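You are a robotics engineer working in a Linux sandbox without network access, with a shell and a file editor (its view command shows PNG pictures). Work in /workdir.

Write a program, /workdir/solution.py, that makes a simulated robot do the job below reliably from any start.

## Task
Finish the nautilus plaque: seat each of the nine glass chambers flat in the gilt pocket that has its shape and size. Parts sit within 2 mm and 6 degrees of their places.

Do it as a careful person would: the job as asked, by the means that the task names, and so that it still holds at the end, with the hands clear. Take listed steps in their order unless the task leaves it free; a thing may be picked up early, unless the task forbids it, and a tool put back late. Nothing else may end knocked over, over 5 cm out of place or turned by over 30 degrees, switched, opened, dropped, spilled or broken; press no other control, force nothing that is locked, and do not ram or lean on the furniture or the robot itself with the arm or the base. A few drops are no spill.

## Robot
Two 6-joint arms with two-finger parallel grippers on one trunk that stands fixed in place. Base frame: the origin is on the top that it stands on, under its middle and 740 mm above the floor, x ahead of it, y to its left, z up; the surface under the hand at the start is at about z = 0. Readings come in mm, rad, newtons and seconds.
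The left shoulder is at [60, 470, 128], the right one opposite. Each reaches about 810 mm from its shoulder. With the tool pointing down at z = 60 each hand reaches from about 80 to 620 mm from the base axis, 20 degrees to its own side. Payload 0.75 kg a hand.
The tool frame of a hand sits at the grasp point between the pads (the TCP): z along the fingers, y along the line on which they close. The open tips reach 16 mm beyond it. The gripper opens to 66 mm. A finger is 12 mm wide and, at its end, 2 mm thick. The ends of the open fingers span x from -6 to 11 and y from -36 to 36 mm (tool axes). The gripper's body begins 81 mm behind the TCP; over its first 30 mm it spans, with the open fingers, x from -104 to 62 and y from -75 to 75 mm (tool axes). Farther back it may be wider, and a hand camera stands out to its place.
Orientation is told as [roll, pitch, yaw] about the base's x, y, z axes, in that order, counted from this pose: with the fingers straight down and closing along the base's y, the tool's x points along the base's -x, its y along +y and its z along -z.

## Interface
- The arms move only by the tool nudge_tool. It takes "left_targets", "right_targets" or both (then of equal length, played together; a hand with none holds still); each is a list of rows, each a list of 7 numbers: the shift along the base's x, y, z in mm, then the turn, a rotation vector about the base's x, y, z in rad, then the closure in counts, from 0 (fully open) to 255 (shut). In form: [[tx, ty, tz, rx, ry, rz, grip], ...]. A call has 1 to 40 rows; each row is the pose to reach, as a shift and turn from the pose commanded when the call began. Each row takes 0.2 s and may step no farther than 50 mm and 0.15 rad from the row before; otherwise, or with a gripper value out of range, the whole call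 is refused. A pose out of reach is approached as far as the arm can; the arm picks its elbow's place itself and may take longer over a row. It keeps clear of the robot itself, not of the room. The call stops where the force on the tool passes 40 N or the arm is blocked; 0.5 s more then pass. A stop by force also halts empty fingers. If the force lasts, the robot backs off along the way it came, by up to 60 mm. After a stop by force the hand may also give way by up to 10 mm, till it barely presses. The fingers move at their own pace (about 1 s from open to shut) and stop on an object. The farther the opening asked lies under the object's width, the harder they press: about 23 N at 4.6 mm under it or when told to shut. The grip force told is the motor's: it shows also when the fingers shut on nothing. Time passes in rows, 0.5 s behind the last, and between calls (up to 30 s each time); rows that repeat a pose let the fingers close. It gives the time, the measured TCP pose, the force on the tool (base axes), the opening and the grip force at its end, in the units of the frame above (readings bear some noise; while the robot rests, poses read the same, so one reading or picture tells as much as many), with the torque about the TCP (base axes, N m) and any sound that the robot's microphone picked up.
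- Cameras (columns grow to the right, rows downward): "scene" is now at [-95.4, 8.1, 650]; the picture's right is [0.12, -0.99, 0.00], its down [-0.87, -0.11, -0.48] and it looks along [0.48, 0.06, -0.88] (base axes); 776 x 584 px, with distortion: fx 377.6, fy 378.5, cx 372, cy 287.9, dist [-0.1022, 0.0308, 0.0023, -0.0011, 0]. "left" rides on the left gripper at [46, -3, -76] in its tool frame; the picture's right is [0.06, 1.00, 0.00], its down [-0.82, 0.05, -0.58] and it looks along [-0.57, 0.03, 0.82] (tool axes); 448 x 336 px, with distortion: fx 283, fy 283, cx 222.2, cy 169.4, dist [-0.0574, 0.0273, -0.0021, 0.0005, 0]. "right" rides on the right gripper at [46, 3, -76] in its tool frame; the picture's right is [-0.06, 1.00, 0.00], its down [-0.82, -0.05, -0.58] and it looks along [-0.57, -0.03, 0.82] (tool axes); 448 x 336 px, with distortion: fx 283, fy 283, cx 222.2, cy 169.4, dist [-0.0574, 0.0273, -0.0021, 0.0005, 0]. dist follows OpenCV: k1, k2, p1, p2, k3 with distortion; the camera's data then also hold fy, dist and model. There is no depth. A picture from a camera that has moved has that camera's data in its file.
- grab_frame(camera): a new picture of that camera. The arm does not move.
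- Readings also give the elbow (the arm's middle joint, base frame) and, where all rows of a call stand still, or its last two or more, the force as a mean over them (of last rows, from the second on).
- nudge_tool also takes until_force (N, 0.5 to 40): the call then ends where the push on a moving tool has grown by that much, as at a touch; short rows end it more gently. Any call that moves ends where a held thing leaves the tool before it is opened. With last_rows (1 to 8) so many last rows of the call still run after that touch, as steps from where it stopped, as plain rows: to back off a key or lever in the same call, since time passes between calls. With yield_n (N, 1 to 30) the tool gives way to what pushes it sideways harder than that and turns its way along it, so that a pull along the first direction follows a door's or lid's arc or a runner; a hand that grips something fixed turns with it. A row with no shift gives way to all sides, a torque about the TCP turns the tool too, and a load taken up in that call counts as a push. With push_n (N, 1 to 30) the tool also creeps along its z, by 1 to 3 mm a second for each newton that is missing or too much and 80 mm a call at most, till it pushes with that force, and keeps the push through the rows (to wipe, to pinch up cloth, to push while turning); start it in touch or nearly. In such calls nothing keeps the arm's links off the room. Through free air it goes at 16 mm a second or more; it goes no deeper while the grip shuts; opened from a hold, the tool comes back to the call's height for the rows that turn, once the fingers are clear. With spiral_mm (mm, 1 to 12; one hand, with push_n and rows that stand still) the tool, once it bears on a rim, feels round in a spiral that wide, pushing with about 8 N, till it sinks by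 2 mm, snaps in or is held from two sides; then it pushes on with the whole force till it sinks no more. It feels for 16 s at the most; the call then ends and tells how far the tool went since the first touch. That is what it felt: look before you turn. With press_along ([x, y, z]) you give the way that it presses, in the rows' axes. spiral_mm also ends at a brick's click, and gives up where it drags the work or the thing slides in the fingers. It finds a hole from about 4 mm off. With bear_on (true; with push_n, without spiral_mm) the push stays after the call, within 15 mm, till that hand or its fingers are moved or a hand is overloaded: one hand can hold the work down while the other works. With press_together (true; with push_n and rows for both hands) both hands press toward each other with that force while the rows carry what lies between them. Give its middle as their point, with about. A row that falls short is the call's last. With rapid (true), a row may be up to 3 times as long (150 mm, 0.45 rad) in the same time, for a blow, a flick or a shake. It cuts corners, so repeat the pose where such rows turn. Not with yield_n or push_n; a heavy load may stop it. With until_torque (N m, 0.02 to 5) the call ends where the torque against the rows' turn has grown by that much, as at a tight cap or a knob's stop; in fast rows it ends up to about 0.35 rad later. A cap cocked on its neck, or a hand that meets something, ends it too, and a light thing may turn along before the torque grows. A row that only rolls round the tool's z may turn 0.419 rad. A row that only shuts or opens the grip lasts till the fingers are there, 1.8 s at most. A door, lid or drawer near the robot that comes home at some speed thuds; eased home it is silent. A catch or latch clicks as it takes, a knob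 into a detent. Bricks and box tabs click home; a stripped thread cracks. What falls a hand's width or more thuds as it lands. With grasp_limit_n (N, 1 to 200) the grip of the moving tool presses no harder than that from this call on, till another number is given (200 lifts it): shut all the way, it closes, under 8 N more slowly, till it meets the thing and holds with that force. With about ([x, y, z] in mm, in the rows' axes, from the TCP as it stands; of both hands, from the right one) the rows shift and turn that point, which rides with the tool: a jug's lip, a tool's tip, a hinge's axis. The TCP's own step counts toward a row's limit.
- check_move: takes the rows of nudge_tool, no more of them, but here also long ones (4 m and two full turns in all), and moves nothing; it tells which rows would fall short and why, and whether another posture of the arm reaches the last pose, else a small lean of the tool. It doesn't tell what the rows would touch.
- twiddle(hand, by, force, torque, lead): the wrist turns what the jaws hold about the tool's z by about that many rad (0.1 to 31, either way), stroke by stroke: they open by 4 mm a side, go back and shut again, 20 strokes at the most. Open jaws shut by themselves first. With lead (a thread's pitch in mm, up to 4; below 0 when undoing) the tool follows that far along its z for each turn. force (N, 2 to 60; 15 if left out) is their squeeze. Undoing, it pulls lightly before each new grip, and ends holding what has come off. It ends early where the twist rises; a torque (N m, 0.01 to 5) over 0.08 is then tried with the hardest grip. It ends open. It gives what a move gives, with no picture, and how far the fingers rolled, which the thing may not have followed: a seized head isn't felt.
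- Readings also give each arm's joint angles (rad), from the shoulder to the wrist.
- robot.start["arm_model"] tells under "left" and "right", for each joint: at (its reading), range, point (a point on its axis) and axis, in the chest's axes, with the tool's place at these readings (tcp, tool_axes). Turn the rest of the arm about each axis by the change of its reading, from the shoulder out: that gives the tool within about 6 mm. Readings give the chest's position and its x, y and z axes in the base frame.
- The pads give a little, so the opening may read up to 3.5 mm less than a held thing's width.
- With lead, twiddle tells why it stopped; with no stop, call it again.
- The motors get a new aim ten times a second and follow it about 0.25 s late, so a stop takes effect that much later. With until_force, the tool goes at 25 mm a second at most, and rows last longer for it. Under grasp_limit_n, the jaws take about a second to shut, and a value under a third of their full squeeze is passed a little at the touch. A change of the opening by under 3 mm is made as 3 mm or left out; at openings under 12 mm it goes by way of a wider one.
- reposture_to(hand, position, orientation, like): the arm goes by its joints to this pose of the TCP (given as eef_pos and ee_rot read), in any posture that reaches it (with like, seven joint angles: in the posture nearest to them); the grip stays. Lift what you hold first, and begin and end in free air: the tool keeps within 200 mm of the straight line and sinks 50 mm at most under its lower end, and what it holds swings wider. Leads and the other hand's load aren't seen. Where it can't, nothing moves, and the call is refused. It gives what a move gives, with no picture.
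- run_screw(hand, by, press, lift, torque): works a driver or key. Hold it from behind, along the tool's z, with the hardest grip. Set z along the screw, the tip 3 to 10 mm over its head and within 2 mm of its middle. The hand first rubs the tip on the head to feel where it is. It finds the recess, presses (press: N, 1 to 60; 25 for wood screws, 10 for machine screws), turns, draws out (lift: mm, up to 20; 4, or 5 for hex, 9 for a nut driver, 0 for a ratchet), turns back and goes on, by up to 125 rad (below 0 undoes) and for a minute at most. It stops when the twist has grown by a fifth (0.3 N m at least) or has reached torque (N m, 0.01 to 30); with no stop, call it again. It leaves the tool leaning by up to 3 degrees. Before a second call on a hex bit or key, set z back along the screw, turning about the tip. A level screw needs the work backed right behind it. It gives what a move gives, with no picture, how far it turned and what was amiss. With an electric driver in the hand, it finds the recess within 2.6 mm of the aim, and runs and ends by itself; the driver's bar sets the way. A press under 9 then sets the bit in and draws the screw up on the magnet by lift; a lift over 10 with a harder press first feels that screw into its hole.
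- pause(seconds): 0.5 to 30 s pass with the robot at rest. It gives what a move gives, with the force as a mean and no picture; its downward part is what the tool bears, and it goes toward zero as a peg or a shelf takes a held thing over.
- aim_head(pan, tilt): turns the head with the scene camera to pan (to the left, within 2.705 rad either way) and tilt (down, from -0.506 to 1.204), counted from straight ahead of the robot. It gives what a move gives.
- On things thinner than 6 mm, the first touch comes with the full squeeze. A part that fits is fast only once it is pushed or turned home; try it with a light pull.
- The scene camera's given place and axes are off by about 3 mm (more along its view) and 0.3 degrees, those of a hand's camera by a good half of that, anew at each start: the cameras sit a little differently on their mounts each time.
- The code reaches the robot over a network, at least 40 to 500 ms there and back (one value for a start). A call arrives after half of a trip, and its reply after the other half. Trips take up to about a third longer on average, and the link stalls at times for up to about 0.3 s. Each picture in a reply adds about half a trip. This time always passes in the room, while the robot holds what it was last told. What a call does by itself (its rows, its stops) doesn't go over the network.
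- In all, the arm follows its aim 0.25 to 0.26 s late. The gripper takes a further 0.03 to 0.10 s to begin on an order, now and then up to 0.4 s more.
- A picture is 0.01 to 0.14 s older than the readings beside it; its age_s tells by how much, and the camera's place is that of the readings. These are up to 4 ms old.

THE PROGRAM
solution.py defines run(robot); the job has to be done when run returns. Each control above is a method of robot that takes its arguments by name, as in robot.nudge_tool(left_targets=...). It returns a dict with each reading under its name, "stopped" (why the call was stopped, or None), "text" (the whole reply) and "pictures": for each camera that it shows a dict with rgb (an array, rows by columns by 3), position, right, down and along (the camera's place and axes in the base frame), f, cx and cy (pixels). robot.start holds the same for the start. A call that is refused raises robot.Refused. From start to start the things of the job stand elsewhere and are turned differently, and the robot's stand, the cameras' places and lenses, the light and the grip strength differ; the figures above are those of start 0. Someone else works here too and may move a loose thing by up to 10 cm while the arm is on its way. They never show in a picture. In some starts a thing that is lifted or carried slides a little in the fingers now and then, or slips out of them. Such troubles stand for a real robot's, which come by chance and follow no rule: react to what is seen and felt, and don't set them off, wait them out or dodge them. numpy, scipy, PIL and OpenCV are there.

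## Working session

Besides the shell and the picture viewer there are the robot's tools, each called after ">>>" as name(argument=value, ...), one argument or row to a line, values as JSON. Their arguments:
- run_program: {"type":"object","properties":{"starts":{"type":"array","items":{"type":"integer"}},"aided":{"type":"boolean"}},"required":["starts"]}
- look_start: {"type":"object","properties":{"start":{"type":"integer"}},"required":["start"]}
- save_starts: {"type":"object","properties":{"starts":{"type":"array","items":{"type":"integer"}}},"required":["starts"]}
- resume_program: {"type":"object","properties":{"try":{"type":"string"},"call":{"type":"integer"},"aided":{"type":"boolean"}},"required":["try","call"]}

Start 0 reads:
time_s: 0.0
left_eef_pos: [327.0, 487.6, 327.2]
left_ee_rot: [0.0, 0.014, 0.0]
left_force: [-0.1, 0.4, -0.9]
left_torque: [0.03, -0.04, 0.01]
left_width: 65.9
left_grip_force: 0.2
left_joint angles: [-0.065, -0.244, 0.0, 1.497, -0.002, 1.902, -0.066]
left_elbow: [45.0, 469.0, 433.9]
right_eef_pos: [395.6, -469.3, 203.5]
right_ee_rot: [0.0, 0.014, -0.002]
right_force: [-1.2, 0.4, -0.1]
right_torque: [-0.02, -0.01, -0.01]
right_width: 65.9
right_grip_force: 0.0
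right_joint angles: [0.002, -0.066, 0.0, 1.73, 0.0, 1.492, 0.003]
right_elbow: [100.0, -470.0, 431.0]
chest position: [-0.0, 0.0, 128.1]
chest axes: [[1.0, 0.0, 0.0], [0.0, 1.0, 0.0], [0.0, 0.0, 1.0]]
head pan, tilt: [0.124, 1.07]
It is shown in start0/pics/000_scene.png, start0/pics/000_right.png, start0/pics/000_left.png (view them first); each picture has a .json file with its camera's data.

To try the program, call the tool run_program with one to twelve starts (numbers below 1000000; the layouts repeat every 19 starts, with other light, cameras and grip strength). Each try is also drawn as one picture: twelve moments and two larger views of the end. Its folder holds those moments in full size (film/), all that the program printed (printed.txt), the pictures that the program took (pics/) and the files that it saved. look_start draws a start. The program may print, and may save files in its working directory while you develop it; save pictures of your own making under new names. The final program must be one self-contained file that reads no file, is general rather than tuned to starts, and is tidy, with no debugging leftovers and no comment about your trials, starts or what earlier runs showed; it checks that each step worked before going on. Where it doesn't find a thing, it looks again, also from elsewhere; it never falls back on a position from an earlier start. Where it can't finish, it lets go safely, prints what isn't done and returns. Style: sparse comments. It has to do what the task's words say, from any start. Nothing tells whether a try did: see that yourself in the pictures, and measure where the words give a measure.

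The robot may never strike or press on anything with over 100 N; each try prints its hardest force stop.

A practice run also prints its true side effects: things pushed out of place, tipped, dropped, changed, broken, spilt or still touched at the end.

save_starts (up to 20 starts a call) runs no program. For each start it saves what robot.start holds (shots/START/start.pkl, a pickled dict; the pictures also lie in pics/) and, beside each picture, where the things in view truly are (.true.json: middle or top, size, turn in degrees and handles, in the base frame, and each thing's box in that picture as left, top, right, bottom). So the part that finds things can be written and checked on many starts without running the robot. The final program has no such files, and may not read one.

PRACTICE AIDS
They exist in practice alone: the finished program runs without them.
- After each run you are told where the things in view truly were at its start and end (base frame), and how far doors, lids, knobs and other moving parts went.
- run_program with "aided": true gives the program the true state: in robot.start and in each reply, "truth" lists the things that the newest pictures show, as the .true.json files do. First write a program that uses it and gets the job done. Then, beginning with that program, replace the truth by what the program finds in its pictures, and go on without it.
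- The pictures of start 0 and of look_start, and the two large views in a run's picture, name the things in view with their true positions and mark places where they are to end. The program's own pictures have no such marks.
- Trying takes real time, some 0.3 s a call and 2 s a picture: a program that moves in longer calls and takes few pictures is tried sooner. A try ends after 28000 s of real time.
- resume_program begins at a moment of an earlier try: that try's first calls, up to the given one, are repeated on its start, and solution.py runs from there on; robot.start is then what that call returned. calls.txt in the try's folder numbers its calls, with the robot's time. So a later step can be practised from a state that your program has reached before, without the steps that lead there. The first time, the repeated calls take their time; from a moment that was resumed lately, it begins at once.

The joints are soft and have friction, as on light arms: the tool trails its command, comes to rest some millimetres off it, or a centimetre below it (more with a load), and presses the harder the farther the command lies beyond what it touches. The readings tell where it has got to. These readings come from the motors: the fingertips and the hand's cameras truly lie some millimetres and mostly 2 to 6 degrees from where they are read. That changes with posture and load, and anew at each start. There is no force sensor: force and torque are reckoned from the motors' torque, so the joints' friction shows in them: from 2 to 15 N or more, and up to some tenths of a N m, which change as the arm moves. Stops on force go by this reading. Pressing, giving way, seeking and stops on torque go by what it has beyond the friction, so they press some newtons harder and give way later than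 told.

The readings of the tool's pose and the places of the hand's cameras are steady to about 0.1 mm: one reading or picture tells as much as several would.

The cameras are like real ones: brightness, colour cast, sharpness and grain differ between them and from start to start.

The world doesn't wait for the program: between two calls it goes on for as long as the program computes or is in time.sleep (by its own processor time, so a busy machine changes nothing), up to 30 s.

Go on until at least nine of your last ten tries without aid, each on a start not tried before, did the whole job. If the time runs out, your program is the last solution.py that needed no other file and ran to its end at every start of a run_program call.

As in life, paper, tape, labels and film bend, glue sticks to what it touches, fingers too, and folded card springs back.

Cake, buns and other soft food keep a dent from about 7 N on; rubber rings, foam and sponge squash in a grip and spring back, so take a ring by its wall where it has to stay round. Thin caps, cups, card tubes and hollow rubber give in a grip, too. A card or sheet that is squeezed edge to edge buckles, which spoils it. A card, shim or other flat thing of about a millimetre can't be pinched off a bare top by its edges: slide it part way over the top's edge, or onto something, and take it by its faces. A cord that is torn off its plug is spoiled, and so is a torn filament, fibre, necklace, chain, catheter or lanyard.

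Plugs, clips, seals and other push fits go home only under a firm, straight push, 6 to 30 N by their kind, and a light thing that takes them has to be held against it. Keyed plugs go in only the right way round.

```bash
cd /workdir; ls -laR . | head -50; cat start0/pics/*.json; nproc; free -g; python3 -c "import cv2, scipy, numpy; print(cv2.__version__, scipy.__version__, numpy.__version__)"; pip list 2>/dev/null
```

```text
.:
total 16
drwxr-xr-x  4 agent agent 4096 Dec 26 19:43 .
drwxr-xr-x 22 root  root  4096 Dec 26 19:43 ..
drwxr-xr-x  2 agent agent 4096 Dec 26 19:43 pics
drwxr-xr-x  3 agent agent 4096 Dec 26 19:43 start0

./pics:
total 8
drwxr-xr-x 2 agent agent 4096 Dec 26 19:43 .
drwxr-xr-x 4 agent agent 4096 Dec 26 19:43 ..

./start0:
total 12
drwxr-xr-x 3 agent agent 4096 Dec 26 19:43 .
drwxr-xr-x 4 agent agent 4096 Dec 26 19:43 ..
drwxr-xr-x 2 agent agent 4096 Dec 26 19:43 pics

./start0/pics:
total 924
drwxr-xr-x 2 agent agent   4096 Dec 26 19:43 .
drwxr-xr-x 3 agent agent   4096 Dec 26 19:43 ..
-rw-r--r-- 1 agent agent    274 Jan  1  1970 000_left.json
-rw-r--r-- 1 agent agent 173532 Jan  1  1970 000_left.png
-rw-r--r-- 1 agent agent    276 Jan  1  1970 000_right.json
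-rw-r--r-- 1 agent agent 146037 Jan  1  1970 000_right.png
-rw-r--r-- 1 agent agent    271 Jan  1  1970 000_scene.json
-rw-r--r-- 1 agent agent 598128 Jan  1  1970 000_scene.png
{"position": [282.6, 484.4, 404.1], "right": [-0.0591, 0.9982, 0.0019], "down": [0.8251, 0.0478, 0.5631], "along": [0.5619, 0.0349, -0.8264], "f": 283.0, "cx": 222.2, "cy": 169.4, "fy": 283.0, "dist": [-0.0574, 0.0273, -0.0021, 0.0005, 0], "model": "radial", "age_s": 0.024}{"position": [350.3, -466.2, 280.0], "right": [0.0611, 0.9981, -0.0006], "down": [0.8249, -0.0502, 0.5631], "along": [0.562, -0.0349, -0.8264], "f": 283.0, "cx": 222.2, "cy": 169.4, "fy": 283.0, "dist": [-0.0574, 0.0273, -0.0021, 0.0005, 0], "model": "radial", "age_s": 0.046}{"position": [-95.4, 8.1, 650.0], "right": [0.1243, -0.9922, 0.0], "down": [-0.8705, -0.109, -0.4799], "along": [0.4761, 0.0596, -0.8773], "f": 377.6, "cx": 372.0, "cy": 287.9, "fy": 378.5, "dist": [-0.1022, 0.0308, 0.0023, -0.0011, 0], "model": "radial", "age_s": 0.029}2
               total        used        free      shared  buff/cache   available
Mem:               3           0           3           0           0           3
Swap:              0           0           0
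4.12.0 1.16.1 2.3.5
```

View /workdir/start0/pics/000_scene.png

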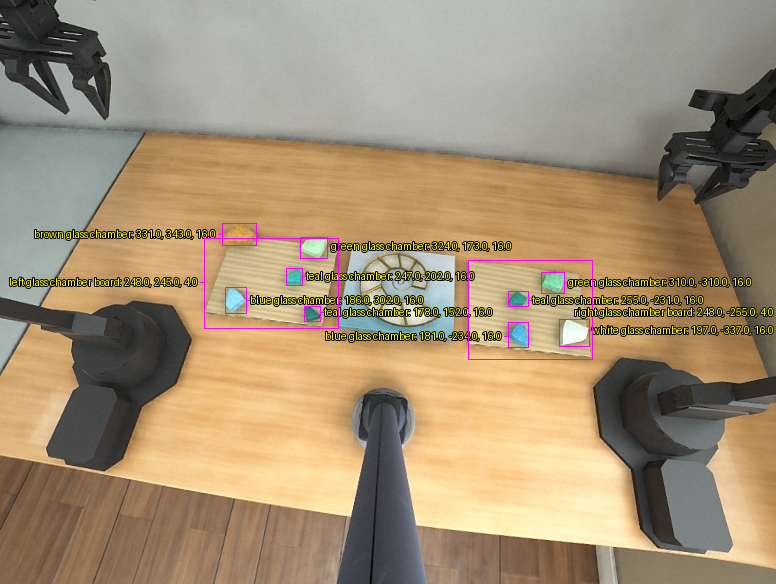

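View /workdir/start0/pics/000_right.png

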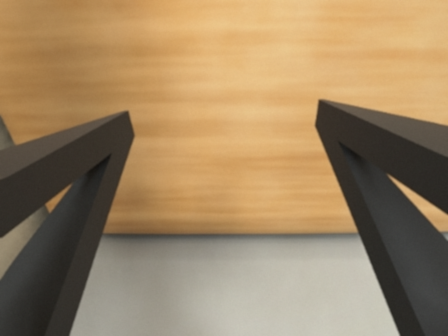

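View /workdir/start0/pics/000_left.png

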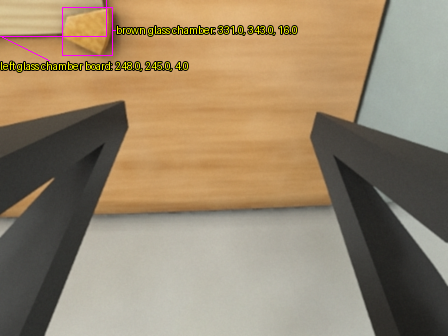

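>>> save_starts(
  starts=[0,1,2,3,4,5,6,7,8,9,10,11,12,13,14,15,16,17,18],
)

```text
shots/0: start.pkl, pics/000_scene.true.json, pics/000_right.true.json, pics/000_left.true.json
shots/1: start.pkl, pics/000_scene.true.json, pics/000_right.true.json, pics/000_left.true.json
shots/2: start.pkl, pics/000_scene.true.json, pics/000_right.true.json, pics/000_left.true.json
shots/3: start.pkl, pics/000_scene.true.json, pics/000_right.true.json, pics/000_left.true.json
shots/4: start.pkl, pics/000_scene.true.json, pics/000_right.true.json, pics/000_left.true.json
shots/5: start.pkl, pics/000_scene.true.json, pics/000_right.true.json, pics/000_left.true.json
shots/6: start.pkl, pics/000_scene.true.json, pics/000_right.true.json, pics/000_left.true.json
shots/7: start.pkl, pics/000_scene.true.json, pics/000_right.true.json, pics/000_left.true.json
shots/8: start.pkl, pics/000_scene.true.json, pics/000_right.true.json, pics/000_left.true.json
shots/9: start.pkl, pics/000_scene.true.json, pics/000_right.true.json, pics/000_left.true.json
shots/10: start.pkl, pics/000_scene.true.json, pics/000_right.true.json, pics/000_left.true.json
shots/11: start.pkl, pics/000_scene.true.json, pics/000_right.true.json, pics/000_left.true.json
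shots/12: start.pkl, pics/000_scene.true.json, pics/000_right.true.json, pics/000_left.true.json
shots/13: start.pkl, pics/000_scene.true.json, pics/000_right.true.json, pics/000_left.true.json
shots/14: start.pkl, pics/000_scene.true.json, pics/000_right.true.json, pics/000_left.true.json
shots/15: start.pkl, pics/000_scene.true.json, pics/000_right.true.json, pics/000_left.true.json
shots/16: start.pkl, pics/000_scene.true.json, pics/000_right.true.json, pics/000_left.true.json
shots/17: start.pkl, pics/000_scene.true.json, pics/000_right.true.json, pics/000_left.true.json
shots/18: start.pkl, pics/000_scene.true.json, pics/000_right.true.json, pics/000_left.true.json
```

>>> look_start(
  start=1,
)

```text
time_s: 0.0
left_eef_pos: [270.4, 400.0, 282.1]
left_ee_rot: [0.007, 0.009, -0.002]
left_force: [0.3, -0.4, -0.4]
left_torque: [-0.04, 0.03, 0.02]
left_width: 65.9
left_grip_force: 0.0
left_joint angles: [0.323, -0.429, 0.0, 1.812, -0.003, 1.772, 0.319]
left_elbow: [-7.0, 492.9, 425.8]
right_eef_pos: [395.3, -470.4, 203.1]
right_ee_rot: [-0.002, 0.014, -0.002]
right_force: [-0.3, 0.5, 0.0]
right_torque: [-0.05, 0.0, -0.01]
right_width: 65.9
right_grip_force: 0.2
right_joint angles: [0.0, -0.066, 0.0, 1.731, -0.002, 1.491, 0.002]
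right_elbow: [99.9, -470.0, 430.9]
chest position: [0.2, 0.1, 128.0]
chest axes: [[1.0, 0.0, 0.0], [0.0, 1.0, 0.0], [0.0, 0.0, 1.0]]
head pan, tilt: [0.012, 1.047]
pictures: runs/002_start1/pics/000_scene.png, runs/002_start1/pics/000_right.png, runs/002_start1/pics/000_left.png
```

```bash
cd /workdir; cat shots/0/pics/000_scene.true.json; echo; ls shots/0/pics; python3 -c "
import pickle
d=pickle.load(open('shots/0/start.pkl','rb'))
for k,v in d.items():
    if k=='pictures':
        for c,p in v.items(): print(c,{a:(b if a!='rgb' else b.shape) for a,b in p.items()})
    else: print(k,':',v)
"
```

```text
{"time_s": 0.0, "things": [{"name": "teal glass chamber", "centre": [178.0, 152.0, 16.0], "size": [26.0, 27.0, 16.0], "yaw": -155.0, "tilt": 0, "foot_top_z": [8.0, 24.0], "box": [304, 306, 320, 321]}, {"name": "teal glass chamber", "centre": [255.0, -231.0, 16.0], "size": [29.0, 37.0, 16.0], "yaw": 27.0, "tilt": 0, "foot_top_z": [8.0, 24.0], "box": [508, 291, 528, 306]}, {"name": "teal glass chamber", "centre": [247.0, 202.0, 16.0], "size": [32.0, 36.0, 16.0], "yaw": -149.0, "tilt": 0, "foot_top_z": [8.0, 24.0], "box": [286, 268, 302, 285]}, {"name": "blue glass chamber", "centre": [181.0, -234.0, 16.0], "size": [41.0, 33.0, 16.0], "yaw": 43.0, "tilt": 0, "foot_top_z": [8.0, 24.0], "box": [508, 322, 528, 347]}, {"name": "blue glass chamber", "centre": [186.0, 302.0, 16.0], "size": [48.0, 34.0, 16.0], "yaw": -177.0, "tilt": 0, "foot_top_z": [8.0, 24.0], "box": [225, 287, 246, 313]}, {"name": "green glass chamber", "centre": [310.0, -310.0, 16.0], "size": [38.0, 43.0, 16.0], "yaw": 72.0, "tilt": 0, "foot_top_z": [8.0, 24.0], "box": [541, 272, 564, 293]}, {"name": "green glass chamber", "centre": [324.0, 173.0, 16.0], "size": [44.0, 58.0, 16.0], "yaw": 37.0, "tilt": 0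, "foot_top_z": [8.0, 24.0], "box": [300, 237, 327, 258]}, {"name": "white glass chamber", "centre": [197.0, -337.0, 16.0], "size": [50.0, 52.0, 16.0], "yaw": 179.0, "tilt": 0, "foot_top_z": [8.0, 24.0], "box": [559, 319, 589, 346]}, {"name": "brown glass chamber", "centre": [331.0, 343.0, 16.0], "size": [66.0, 52.0, 16.0], "yaw": 132.0, "tilt": 0, "foot_top_z": [8.0, 24.0], "box": [222, 223, 256, 245]}, {"name": "right glass chamber board", "centre": [248.0, -255.0, 4.0], "size": [230.0, 180.0, 8.0], "yaw": -90.0, "tilt": 0, "foot_top_z": [0.0, 8.0], "box": [468, 260, 592, 359]}, {"name": "left glass chamber board", "centre": [248.0, 245.0, 4.0], "size": [230.0, 180.0, 8.0], "yaw": -90.0, "tilt": 0, "foot_top_z": [0.0, 8.0], "box": [204, 238, 338, 328]}]}
000_left.json
000_left.png
000_left.true.json
000_right.json
000_right.png
000_right.true.json
000_scene.json
000_scene.png
000_scene.true.json
stopped : None
text : time_s: 0.0
left_eef_pos: [327.0, 487.6, 327.2]
left_ee_rot: [0.0, 0.014, 0.0]
left_force: [-0.1, 0.4, -0.9]
left_torque: [0.03, -0.04, 0.01]
left_width: 65.9
left_grip_force: 0.2
left_joint angles: [-0.065, -0.244, 0.0, 1.497, -0.002, 1.902, -0.066]
left_elbow: [45.0, 469.0, 433.9]
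right_eef_pos: [395.6, -469.3, 203.5]
right_ee_rot: [0.0, 0.014, -0.002]
right_force: [-1.2, 0.4, -0.1]
right_torque: [-0.02, -0.01, -0.01]
right_width: 65.9
right_grip_force: 0.0
right_joint angles: [0.002, -0.066, 0.0, 1.73, 0.0, 1.492, 0.003]
right_elbow: [100.0, -470.0, 431.0]
chest position: [-0.0, 0.0, 128.1]
chest axes: [[1.0, 0.0, 0.0], [0.0, 1.0, 0.0], [0.0, 0.0, 1.0]]
head pan, tilt: [0.124, 1.07]
time_s : 0.0
left_eef_pos : [327.0, 487.6, 327.2]
left_ee_rot : [0.0, 0.014, 0.0]
left_force : [-0.1, 0.4, -0.9]
left_torque : [0.03, -0.04, 0.01]
left_width : 65.9
left_grip_force : 0.2
left_joint angles : [-0.065, -0.244, 0.0, 1.497, -0.002, 1.902, -0.066]
left_elbow : [45.0, 469.0, 433.9]
right_eef_pos : [395.6, -469.3, 203.5]
right_ee_rot : [0.0, 0.014, -0.002]
right_force : [-1.2, 0.4, -0.1]
right_torque : [-0.02, -0.01, -0.01]
right_width : 65.9
right_grip_force : 0.0
right_joint angles : [0.002, -0.066, 0.0, 1.73, 0.0, 1.492, 0.003]
right_elbow : [100.0, -470.0, 431.0]
chest position : [-0.0, 0.0, 128.1]
chest axes : [[1.0, 0.0, 0.0], [0.0, 1.0, 0.0], [0.0, 0.0, 1.0]]
head pan, tilt : [0.124, 1.07]
scene {'position': array([-95.4,   8.1, 650. ]), 'right': array([ 0.1243, -0.9922,  0.    ]), 'down': array([-0.8705, -0.109 , -0.4799]), 'along': array([ 0.4761,  0.0596, -0.8773]), 'f': 377.6, 'cx': 372.0, 'cy': 287.9, 'fy': 378.5, 'dist': array([-0.1022,  0.0308,  0.0023, -0.0011,  0.    ]), 'model': 'radial', 'age_s': 0.029, 'rgb': (584, 776, 3)}
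right {'position': array([ 350.3, -466.2,  280. ]), 'right': array([ 6.110e-02,  9.981e-01, -6.000e-04]), 'down': array([ 0.8249, -0.0502,  0.5631]), 'along': array([ 0.562 , -0.0349, -0.8264]), 'f': 283.0, 'cx': 222.2, 'cy': 169.4, 'fy': 283.0, 'dist': array([-0.0574,  0.0273, -0.0021,  0.0005,  0.    ]), 'model': 'radial', 'age_s': 0.046, 'rgb': (336, 448, 3)}
left {'position': array([282.6, 484.4, 404.1]), 'right': array([-0.0591,  0.9982,  0.0019]), 'down': array([0.8251, 0.0478, 0.5631]), 'along': array([ 0.5619,  0.0349, -0.8264]), 'f': 283.0, 'cx': 222.2, 'cy': 169.4, 'fy': 283.0, 'dist': array([-0.0574,  0.0273, -0.0021,  0.0005,  0.    ]), 'model': 'radial', 'age_s': 0.024, 'rgb': (336, 448, 3)}
arm_model : {'left': {'at': [-0.06475, -0.24365, 0.0, 1.49732, -0.00157, 1.90206, -0.06632], 'range': [[-3.05433, 3.05433], [-1.81514, 1.22173], [0.0, 0.0], [0.03491, 3.10669], [-3.05433, 3.05433], [-1.8326, 2.19911], [-3.05433, 3.05433]], 'point': [[60.0, 470.0, -48.0], [60.0, 470.0, 0.0], [60.0, 470.0, 0.0], [45.5, 469.1, 305.5], [235.1, 481.4, 367.9], [329.9, 487.5, 399.1], [328.4, 487.6, 294.3]], 'axis': [[0.0, 0.0, -1.0], [-0.0648, 0.9979, 0.0], [0.0, 0.0, 0.0], [-0.0648, 0.9979, 0.0], [-0.9482, -0.0616, -0.3118], [-0.0653, 0.9979, 0.0014], [0.0142, -0.0005, 0.9999]], 'slides': [False, False, False, False, False, False, False], 'tcp': [327.1, 487.6, 199.3], 'tool_axes': [[-0.9999, 0.0003, 0.0134], [0.0003, 1.0, 0.0005], [-0.0134, 0.0005, -0.9999]]}, 'right': {'at': [0.00244, -0.0658, 0.0, 1.73032, -0.0007, 1.49156, 0.00279], 'range': [[-3.05433, 3.05433], [-1.81514, 1.22173], [0.0, 0.0], [0.03491, 3.10669], [-3.05433, 3.05433], [-1.8326, 2.19911], [-3.05433, 3.05433]], 'point': [[60.0, -470.0, -48.0], [60.0, -470.0, 0.0], [60.0, -470.0, 0.0], [99.7, -469.9, 303.3],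 [298.8, -469.4, 284.6], [398.4, -469.2, 275.3], [396.9, -469.2, 170.5]], 'axis': [[0.0, 0.0, 1.0], [-0.0025, 1.0, 0.0], [0.0, 0.0, 0.0], [-0.0025, 1.0, 0.0], [0.9956, 0.0024, -0.0935], [-0.0025, 1.0, -0.0007], [-0.0143, -0.0007, -0.9999]], 'slides': [False, False, False, False, False, False, False], 'tcp': [395.6, -469.3, 75.5], 'tool_axes': [[-0.9999, 0.0011, 0.0135], [0.0011, 1.0, -0.0007], [-0.0135, -0.0007, -0.9999]]}}
```

View /workdir/runs/002_start1/pics/000_scene.png

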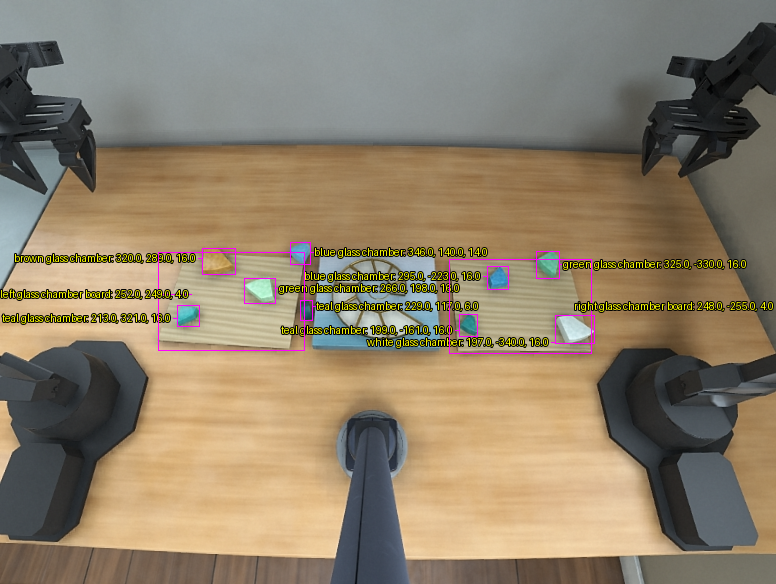

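```bash
cd /workdir; mkdir -p tmp; cat > tmp/a.py <<'E'
import pickle, json, numpy as np, cv2
for s in range(19):
    t=json.load(open(f'shots/{s}/pics/000_scene.true.json'))
    print('start',s)
    for th in t['things']:
        print('   ',th['name'][:14],th['centre'],th['size'],th['yaw'],th['tilt'],th['foot_top_z'], {k:v for k,v in th.items() if k not in ('name','centre','size','yaw','tilt','foot_top_z','box')} or '')
E
python3 tmp/a.py | awk 'NR<=60'; python3 tmp/a.py | grep -v '\[8.0, 24.0\]' 
```

```text
start 0
    teal glass cha [178.0, 152.0, 16.0] [26.0, 27.0, 16.0] -155.0 0 [8.0, 24.0] 
    teal glass cha [255.0, -231.0, 16.0] [29.0, 37.0, 16.0] 27.0 0 [8.0, 24.0] 
    teal glass cha [247.0, 202.0, 16.0] [32.0, 36.0, 16.0] -149.0 0 [8.0, 24.0] 
    blue glass cha [181.0, -234.0, 16.0] [41.0, 33.0, 16.0] 43.0 0 [8.0, 24.0] 
    blue glass cha [186.0, 302.0, 16.0] [48.0, 34.0, 16.0] -177.0 0 [8.0, 24.0] 
    green glass ch [310.0, -310.0, 16.0] [38.0, 43.0, 16.0] 72.0 0 [8.0, 24.0] 
    green glass ch [324.0, 173.0, 16.0] [44.0, 58.0, 16.0] 37.0 0 [8.0, 24.0] 
    white glass ch [197.0, -337.0, 16.0] [50.0, 52.0, 16.0] 179.0 0 [8.0, 24.0] 
    brown glass ch [331.0, 343.0, 16.0] [66.0, 52.0, 16.0] 132.0 0 [8.0, 24.0] 
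    right glass ch [248.0, -255.0, 4.0] [230.0, 180.0, 8.0] -90.0 0 [0.0, 8.0] 
    left glass cha [248.0, 245.0, 4.0] [230.0, 180.0, 8.0] -90.0 0 [0.0, 8.0] 
start 1
    teal glass cha [229.0, 117.0, 6.0] [26.0, 27.0, 16.0] -166.0 90 [-12.0, 25.0] 
    teal glass cha [199.0, -161.0, 16.0] [29.0, 37.0, 16.0] 115.0 0 [8.0, 24.0] 
    teal glass cha [213.0, 321.0, 16.0] [32.0, 36.0, 16.0] 17.0 0 [8.0, 24.0] 
    blue glass cha [295.0, -223.0, 16.0] [41.0, 33.0, 16.0] 176.0 0 [8.0, 24.0] 
    blue glass cha [346.0, 140.0, 14.0] [48.0, 34.0, 16.0] -11.0 16 [-1.0, 29.0] 
    green glass ch [325.0, -330.0, 16.0] [38.0, 43.0, 16.0] -56.0 0 [8.0, 24.0] 
    green glass ch [266.0, 198.0, 16.0] [44.0, 58.0, 16.0] 161.0 0 [8.0, 24.0] 
    white glass ch [197.0, -340.0, 16.0] [50.0, 52.0, 16.0] -60.0 0 [8.0, 24.0] 
    brown glass ch [320.0, 289.0, 16.0] [66.0, 52.0, 16.0] -101.0 0 [8.0, 24.0] 
    left glass cha [252.0, 249.0, 4.0] [230.0, 180.0, 8.0] -92.0 0 [0.0, 8.0] 
    right glass ch [248.0, -255.0, 4.0] [230.0, 180.0, 8.0] -90.0 0 [0.0, 8.0] 
start 2
    teal glass cha [254.0, 162.0, 16.0] [26.0, 27.0, 16.0] -127.0 0 [8.0, 24.0] 
    teal glass cha [322.0, -301.0, 16.0] [29.0, 37.0, 16.0] 174.0 0 [8.0, 24.0] 
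    teal glass cha [206.0, 257.0, 16.0] [32.0, 36.0, 16.0] 39.0 0 [8.0, 24.0] 
    blue glass cha [219.0, -161.0, 16.0] [41.0, 33.0, 16.0] -81.0 0 [8.0, 24.0] 
    blue glass cha [156.0, 323.0, 16.0] [48.0, 34.0, 16.0] 134.0 0 [8.0, 24.0] 
    green glass ch [170.0, -351.0, 15.0] [38.0, 43.0, 16.0] -19.0 23 [-2.0, 32.0] 
    green glass ch [327.0, 190.0, 16.0] [44.0, 58.0, 16.0] -98.0 0 [8.0, 24.0] 
    white glass ch [165.0, -271.0, 15.0] [50.0, 52.0, 16.0] -152.0 14 [0.0, 31.0] 
    brown glass ch [329.0, 275.0, 16.0] [66.0, 52.0, 16.0] 20.0 0 [8.0, 24.0] 
    nautilus plaqu [248.0, -5.0, 13.0] [210.0, 180.0, 26.0] -90.0 0 [0.0, 26.0] 
    left glass cha [248.0, 245.0, 4.0] [230.0, 180.0, 8.0] -90.0 0 [0.0, 8.0] 
    right glass ch [258.0, -247.0, 4.0] [230.0, 180.0, 8.0] -87.0 0 [0.0, 8.0] 
start 3
    teal glass cha [180.0, 268.0, 16.0] [26.0, 27.0, 16.0] 177.0 0 [8.0, 24.0] 
    teal glass cha [218.0, -233.0, 16.0] [29.0, 37.0, 16.0] 169.0 0 [8.0, 24.0] 
    teal glass cha [308.0, 171.0, 16.0] [32.0, 36.0, 16.0] 37.0 0 [8.0, 24.0] 
    blue glass cha [298.0, -251.0, 16.0] [41.0, 33.0, 16.0] 178.0 0 [8.0, 24.0] 
    blue glass cha [161.0, 336.0, 16.0] [48.0, 34.0, 16.0] 50.0 0 [8.0, 24.0] 
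    green glass ch [349.0, -307.0, 13.0] [38.0, 43.0, 16.0] 99.0 15 [-1.0, 27.0] 
    green glass ch [334.0, 234.0, 16.0] [44.0, 58.0, 16.0] -87.0 0 [8.0, 24.0] 
    white glass ch [208.0, -360.0, 16.0] [50.0, 52.0, 16.0] -80.0 0 [8.0, 24.0] 
    brown glass ch [330.0, 361.0, 16.0] [66.0, 52.0, 16.0] 110.0 0 [8.0, 24.0] 
    right glass ch [248.0, -255.0, 4.0] [230.0, 180.0, 8.0] -90.0 0 [0.0, 8.0] 
    left glass cha [248.0, 245.0, 4.0] [230.0, 180.0, 8.0] -90.0 0 [0.0, 8.0] 
start 4
    teal glass cha [209.0, 149.0, 16.0] [26.0, 27.0, 16.0] 117.0 0 [8.0, 24.0] 
    teal glass cha [245.0, -150.0, 16.0] [29.0, 37.0, 16.0] 85.0 0 [8.0, 24.0] 
    teal glass cha [284.0, 226.0, 16.0] [32.0, 36.0, 16.0] 98.0 0 [8.0, 24.0] 
    blue glass cha [150.0, -173.0, 14.0] [41.0, 33.0, 16.0] 1.0 19 [-1.0, 28.0] 
    blue glass cha [203.0, 325.0, 16.0] [48.0, 34.0, 16.0] -60.0 0 [8.0, 24.0] 
    green glass ch [233.0, -255.0, 16.0] [38.0, 43.0, 16.0] -167.0 0 [8.0, 24.0] 
    green glass ch [341.0, 158.0, 15.0] [44.0, 58.0, 16.0] -61.0 15 [-2.0, 33.0] 
    white glass ch [246.0, -358.0, 16.0] [50.0, 52.0, 16.0] -29.0 0 [8.0, 24.0] 
    brown glass ch [352.0, 341.0, 13.0] [66.0, 52.0, 16.0] -32.0 12 [-4.0, 30.0] 
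    left glass cha [248.0, 245.0, 4.0] [230.0, 180.0, 8.0] -90.0 0 [0.0, 8.0] 
start 0
    right glass ch [248.0, -255.0, 4.0] [230.0, 180.0, 8.0] -90.0 0 [0.0, 8.0] 
    left glass cha [248.0, 245.0, 4.0] [230.0, 180.0, 8.0] -90.0 0 [0.0, 8.0] 
start 1
    teal glass cha [229.0, 117.0, 6.0] [26.0, 27.0, 16.0] -166.0 90 [-12.0, 25.0] 
    blue glass cha [346.0, 140.0, 14.0] [48.0, 34.0, 16.0] -11.0 16 [-1.0, 29.0] 
    left glass cha [252.0, 249.0, 4.0] [230.0, 180.0, 8.0] -92.0 0 [0.0, 8.0] 
    right glass ch [248.0, -255.0, 4.0] [230.0, 180.0, 8.0] -90.0 0 [0.0, 8.0] 
start 2
    green glass ch [170.0, -351.0, 15.0] [38.0, 43.0, 16.0] -19.0 23 [-2.0, 32.0] 
    white glass ch [165.0, -271.0, 15.0] [50.0, 52.0, 16.0] -152.0 14 [0.0, 31.0] 
    nautilus plaqu [248.0, -5.0, 13.0] [210.0, 180.0, 26.0] -90.0 0 [0.0, 26.0] 
    left glass cha [248.0, 245.0, 4.0] [230.0, 180.0, 8.0] -90.0 0 [0.0, 8.0] 
    right glass ch [258.0, -247.0, 4.0] [230.0, 180.0, 8.0] -87.0 0 [0.0, 8.0] 
start 3
    green glass ch [349.0, -307.0, 13.0] [38.0, 43.0, 16.0] 99.0 15 [-1.0, 27.0] 
    right glass ch [248.0, -255.0, 4.0] [230.0, 180.0, 8.0] -90.0 0 [0.0, 8.0] 
    left glass cha [248.0, 245.0, 4.0] [230.0, 180.0, 8.0] -90.0 0 [0.0, 8.0] 
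start 4
    blue glass cha [150.0, -173.0, 14.0] [41.0, 33.0, 16.0] 1.0 19 [-1.0, 28.0] 
    green glass ch [341.0, 158.0, 15.0] [44.0, 58.0, 16.0] -61.0 15 [-2.0, 33.0] 
    brown glass ch [352.0, 341.0, 13.0] [66.0, 52.0, 16.0] -32.0 12 [-4.0, 30.0] 
    left glass cha [248.0, 245.0, 4.0] [230.0, 180.0, 8.0] -90.0 0 [0.0, 8.0] 
    right glass ch [248.0, -255.0, 4.0] [230.0, 180.0, 8.0] -90.0 0 [0.0, 8.0] 
    nautilus plaqu [248.0, -5.0, 13.0] [210.0, 180.0, 26.0] -90.0 0 [0.0, 26.0] 
start 5
    blue glass cha [142.0, -174.0, 11.0] [41.0, 33.0, 16.0] -45.0 25 [-7.0, 29.0] 
    blue glass cha [152.0, 312.0, 14.0] [48.0, 34.0, 16.0] -136.0 20 [-3.0, 32.0] 
    green glass ch [353.0, 152.0, 12.0] [44.0, 58.0, 16.0] 152.0 16 [-5.0, 29.0] 
    white glass ch [192.0, -373.0, 16.0] [50.0, 52.0, 16.0] -8.0 17 [0.0, 33.0] 
    brown glass ch [346.0, 318.0, 14.0] [66.0, 52.0, 16.0] -55.0 21 [-9.0, 36.0] 
    left glass cha [248.0, 245.0, 4.0] [230.0, 180.0, 8.0] -90.0 0 [0.0, 8.0] 
    right glass ch [248.0, -256.0, 4.0] [230.0, 180.0, 8.0] -89.0 0 [0.0, 8.0] 
start 6
    white glass ch [152.0, -335.0, 15.0] [50.0, 52.0, 16.0] -175.0 16 [0.0, 30.0] 
    brown glass ch [319.0, 316.0, 14.0] [66.0, 52.0, 16.0] 30.0 26 [-10.0, 39.0] 
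    right glass ch [248.0, -305.0, 4.0] [230.0, 180.0, 8.0] -90.0 0 [0.0, 8.0] 
    left glass cha [248.0, 195.0, 4.0] [230.0, 180.0, 8.0] -90.0 0 [0.0, 8.0] 
start 7
    green glass ch [348.0, 188.0, 14.0] [44.0, 58.0, 16.0] 29.0 16 [-3.0, 31.0] 
    left glass cha [256.0, 254.0, 4.0] [230.0, 180.0, 8.0] -96.0 0 [0.0, 8.0] 
    right glass ch [257.0, -247.0, 4.0] [230.0, 180.0, 8.0] -89.0 0 [0.0, 8.0] 
start 8
    teal glass cha [168.0, 369.0, 13.0] [32.0, 36.0, 16.0] -171.0 21 [-2.0, 28.0] 
    right glass ch [248.0, -255.0, 4.0] [230.0, 180.0, 8.0] -90.0 0 [0.0, 8.0] 
    left glass cha [248.0, 245.0, 4.0] [230.0, 180.0, 8.0] -90.0 0 [0.0, 8.0] 
start 9
    green glass ch [346.0, 214.0, 14.0] [44.0, 58.0, 16.0] -42.0 16 [-3.0, 32.0] 
    white glass ch [341.0, -270.0, 16.0] [50.0, 52.0, 16.0] 109.0 21 [-4.0, 35.0] 
    left glass cha [258.0, 294.0, 4.0] [230.0, 180.0, 8.0] -97.0 0 [0.0, 8.0] 
    right glass ch [248.0, -255.0, 4.0] [230.0, 180.0, 8.0] -90.0 0 [0.0, 8.0] 
start 10
    teal glass cha [345.0, -335.0, 13.0] [29.0, 37.0, 16.0] 64.0 34 [-7.0, 33.0] 
    green glass ch [346.0, 201.0, 15.0] [44.0, 58.0, 16.0] -78.0 14 [-1.0, 31.0] 
    nautilus plaqu [248.0, -5.0, 13.0] [210.0, 180.0, 26.0] -90.0 0 [0.0, 26.0] 
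    right glass ch [248.0, -255.0, 4.0] [230.0, 180.0, 8.0] -90.0 0 [0.0, 8.0] 
    left glass cha [253.0, 265.0, 4.0] [230.0, 180.0, 8.0] -92.0 0 [0.0, 8.0] 
start 11
    teal glass cha [345.0, -187.0, 14.0] [29.0, 37.0, 16.0] -105.0 22 [-2.0, 30.0] 
    blue glass cha [150.0, 336.0, 14.0] [48.0, 34.0, 16.0] -31.0 14 [-1.0, 29.0] 
    green glass ch [272.0, -383.0, 13.0] [38.0, 43.0, 16.0] 24.0 13 [-1.0, 27.0] 
    right glass ch [248.0, -255.0, 4.0] [230.0, 180.0, 8.0] -90.0 0 [0.0, 8.0] 
    left glass cha [248.0, 245.0, 4.0] [230.0, 180.0, 8.0] -90.0 0 [0.0, 8.0] 
start 12
    teal glass cha [346.0, -234.0, 13.0] [29.0, 37.0, 16.0] -124.0 23 [-3.0, 30.0] 
    blue glass cha [148.0, -280.0, 11.0] [41.0, 33.0, 16.0] -59.0 33 [-9.0, 32.0] 
    green glass ch [347.0, 202.0, 15.0] [44.0, 58.0, 16.0] 92.0 16 [-1.0, 31.0] 
    right glass ch [248.0, -255.0, 4.0] [230.0, 180.0, 8.0] -90.0 0 [0.0, 8.0] 
    left glass cha [252.0, 248.0, 4.0] [230.0, 180.0, 8.0] -89.0 0 [0.0, 8.0] 
start 13
    teal glass cha [145.0, 236.0, 11.0] [32.0, 36.0, 16.0] -99.0 90 [-9.0, 31.0] 
    left glass cha [253.0, 239.0, 4.0] [230.0, 180.0, 8.0] -91.0 0 [0.0, 8.0] 
    right glass ch [248.0, -255.0, 4.0] [230.0, 180.0, 8.0] -90.0 0 [0.0, 8.0] 
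start 14
    white glass ch [201.0, -380.0, 14.0] [50.0, 52.0, 16.0] -79.0 13 [0.0, 28.0] 
    brown glass ch [344.0, 347.0, 15.0] [66.0, 52.0, 16.0] 18.0 13 [-2.0, 32.0] 
    nautilus plaqu [248.0, -5.0, 13.0] [210.0, 180.0, 26.0] -90.0 0 [0.0, 26.0] 
    left glass cha [248.0, 245.0, 4.0] [230.0, 180.0, 8.0] -90.0 0 [0.0, 8.0] 
    right glass ch [248.0, -255.0, 4.0] [230.0, 180.0, 8.0] -90.0 0 [0.0, 8.0] 
start 15
    teal glass cha [147.0, 251.0, 8.0] [26.0, 27.0, 16.0] -138.0 0 [0.0, 16.0] 
    teal glass cha [347.0, -175.0, 13.0] [29.0, 37.0, 16.0] 18.0 24 [-2.0, 28.0] 
    white glass ch [339.0, -327.0, 16.0] [50.0, 52.0, 16.0] 50.0 14 [0.0, 32.0] 
    nautilus plaqu [248.0, -5.0, 13.0] [210.0, 180.0, 26.0] -90.0 0 [0.0, 26.0] 
    left glass cha [248.0, 245.0, 4.0] [230.0, 180.0, 8.0] -90.0 0 [0.0, 8.0] 
    right glass ch [248.0, -255.0, 4.0] [230.0, 180.0, 8.0] -90.0 0 [0.0, 8.0] 
start 16
    blue glass cha [105.0, 234.0, 13.0] [48.0, 34.0, 16.0] 93.0 18 [-1.0, 26.0] 
    nautilus plaqu [198.0, -5.0, 13.0] [210.0, 180.0, 26.0] -90.0 0 [0.0, 26.0] 
    left glass cha [206.0, 233.0, 4.0] [230.0, 180.0, 8.0] -92.0 0 [0.0, 8.0] 
    right glass ch [198.0, -255.0, 4.0] [230.0, 180.0, 8.0] -90.0 0 [0.0, 8.0] 
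start 17
    teal glass cha [359.0, -290.0, 8.0] [29.0, 37.0, 16.0] 19.0 0 [0.0, 16.0] 
    brown glass ch [337.0, 367.0, 14.0] [66.0, 52.0, 16.0] 6.0 16 [-1.0, 30.0] 
    right glass ch [256.0, -263.0, 4.0] [230.0, 180.0, 8.0] -92.0 0 [0.0, 8.0] 
    left glass cha [248.0, 245.0, 4.0] [230.0, 180.0, 8.0] -90.0 0 [0.0, 8.0] 
start 18
    teal glass cha [94.0, 270.0, 8.0] [26.0, 27.0, 16.0] 94.0 0 [0.0, 16.0] 
    teal glass cha [95.0, 219.0, 12.0] [32.0, 36.0, 16.0] -147.0 24 [-5.0, 28.0] 
    blue glass cha [104.0, -206.0, 15.0] [41.0, 33.0, 16.0] -101.0 29 [-2.0, 32.0] 
    green glass ch [287.0, -252.0, 17.0] [38.0, 43.0, 16.0] -118.0 22 [-1.0, 35.0] 
    white glass ch [212.0, -380.0, 14.0] [50.0, 52.0, 16.0] 161.0 13 [-1.0, 29.0] 
    nautilus plaqu [198.0, -5.0, 13.0] [210.0, 180.0, 26.0] -90.0 0 [0.0, 26.0] 
    left glass cha [198.0, 245.0, 4.0] [230.0, 180.0, 8.0] -90.0 0 [0.0, 8.0] 
    right glass ch [198.0, -255.0, 4.0] [230.0, 180.0, 8.0] -90.0 0 [0.0, 8.0] 
```

```bash
cd /workdir; cat > tmp/common.py <<'E'
import pickle, json, numpy as np, cv2
def load(s): return pickle.load(open(f'/workdir/shots/{s}/start.pkl','rb'))
def proj(p,P):
    P=np.asarray(P,float)-np.asarray(p['position'])
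    x=P@np.asarray(p['right']);y=P@np.asarray(p['down']);z=P@np.asarray(p['along'])
    x=x/z;y=y/z
    k1,k2,p1,p2,k3=p['dist']
    r2=x*x+y*y
    s=1+k1*r2+k2*r2*r2+k3*r2**3
    xd=x*s+2*p1*x*y+p2*(r2+2*x*x); yd=y*s+p1*(r2+2*y*y)+2*p2*x*y
    return np.stack([xd*p['f']+p['cx'],yd*p['fy']+p['cy']],-1)
def ortho(p,x0,x1,y0,y1,z,res):
    xs=np.arange(x1,x0,-res); ys=np.arange(y1,y0,-res)
    X,Y=np.meshgrid(xs,ys,indexing='ij')
    uv=proj(p,np.stack([X,Y,np.full_like(X,z)],-1)).astype(np.float32)
    return cv2.remap(p['rgb'],uv[...,0],uv[...,1],cv2.INTER_CUBIC)
def save(n,im): cv2.imwrite(n,im[...,::-1] if im.ndim==3 else im)
E
cat > tmp/b.py <<'E'
from common import *
ims=[]
for s in range(19):
    p=load(s)['pictures']['scene']
    o=ortho(p,110,400,-420,420,20,1.0).copy()
    cv2.putText(o,str(s),(5,25),0,0.9,(255,0,0),2)
    ims.append(o)
ims.append(ims[0]*0)
save('m1.png',np.vstack([np.hstack(ims[i:i+2]) for i in range(0,10,2)]))
save('m2.png',np.vstack([np.hstack(ims[i:i+2]) for i in range(10,20,2)]))
p=load(0)['pictures']['scene']
save('m3.png',ortho(p,130,370,-130,130,20,0.3))
E
cd tmp; python3 b.py
```

```text
(no output)
```

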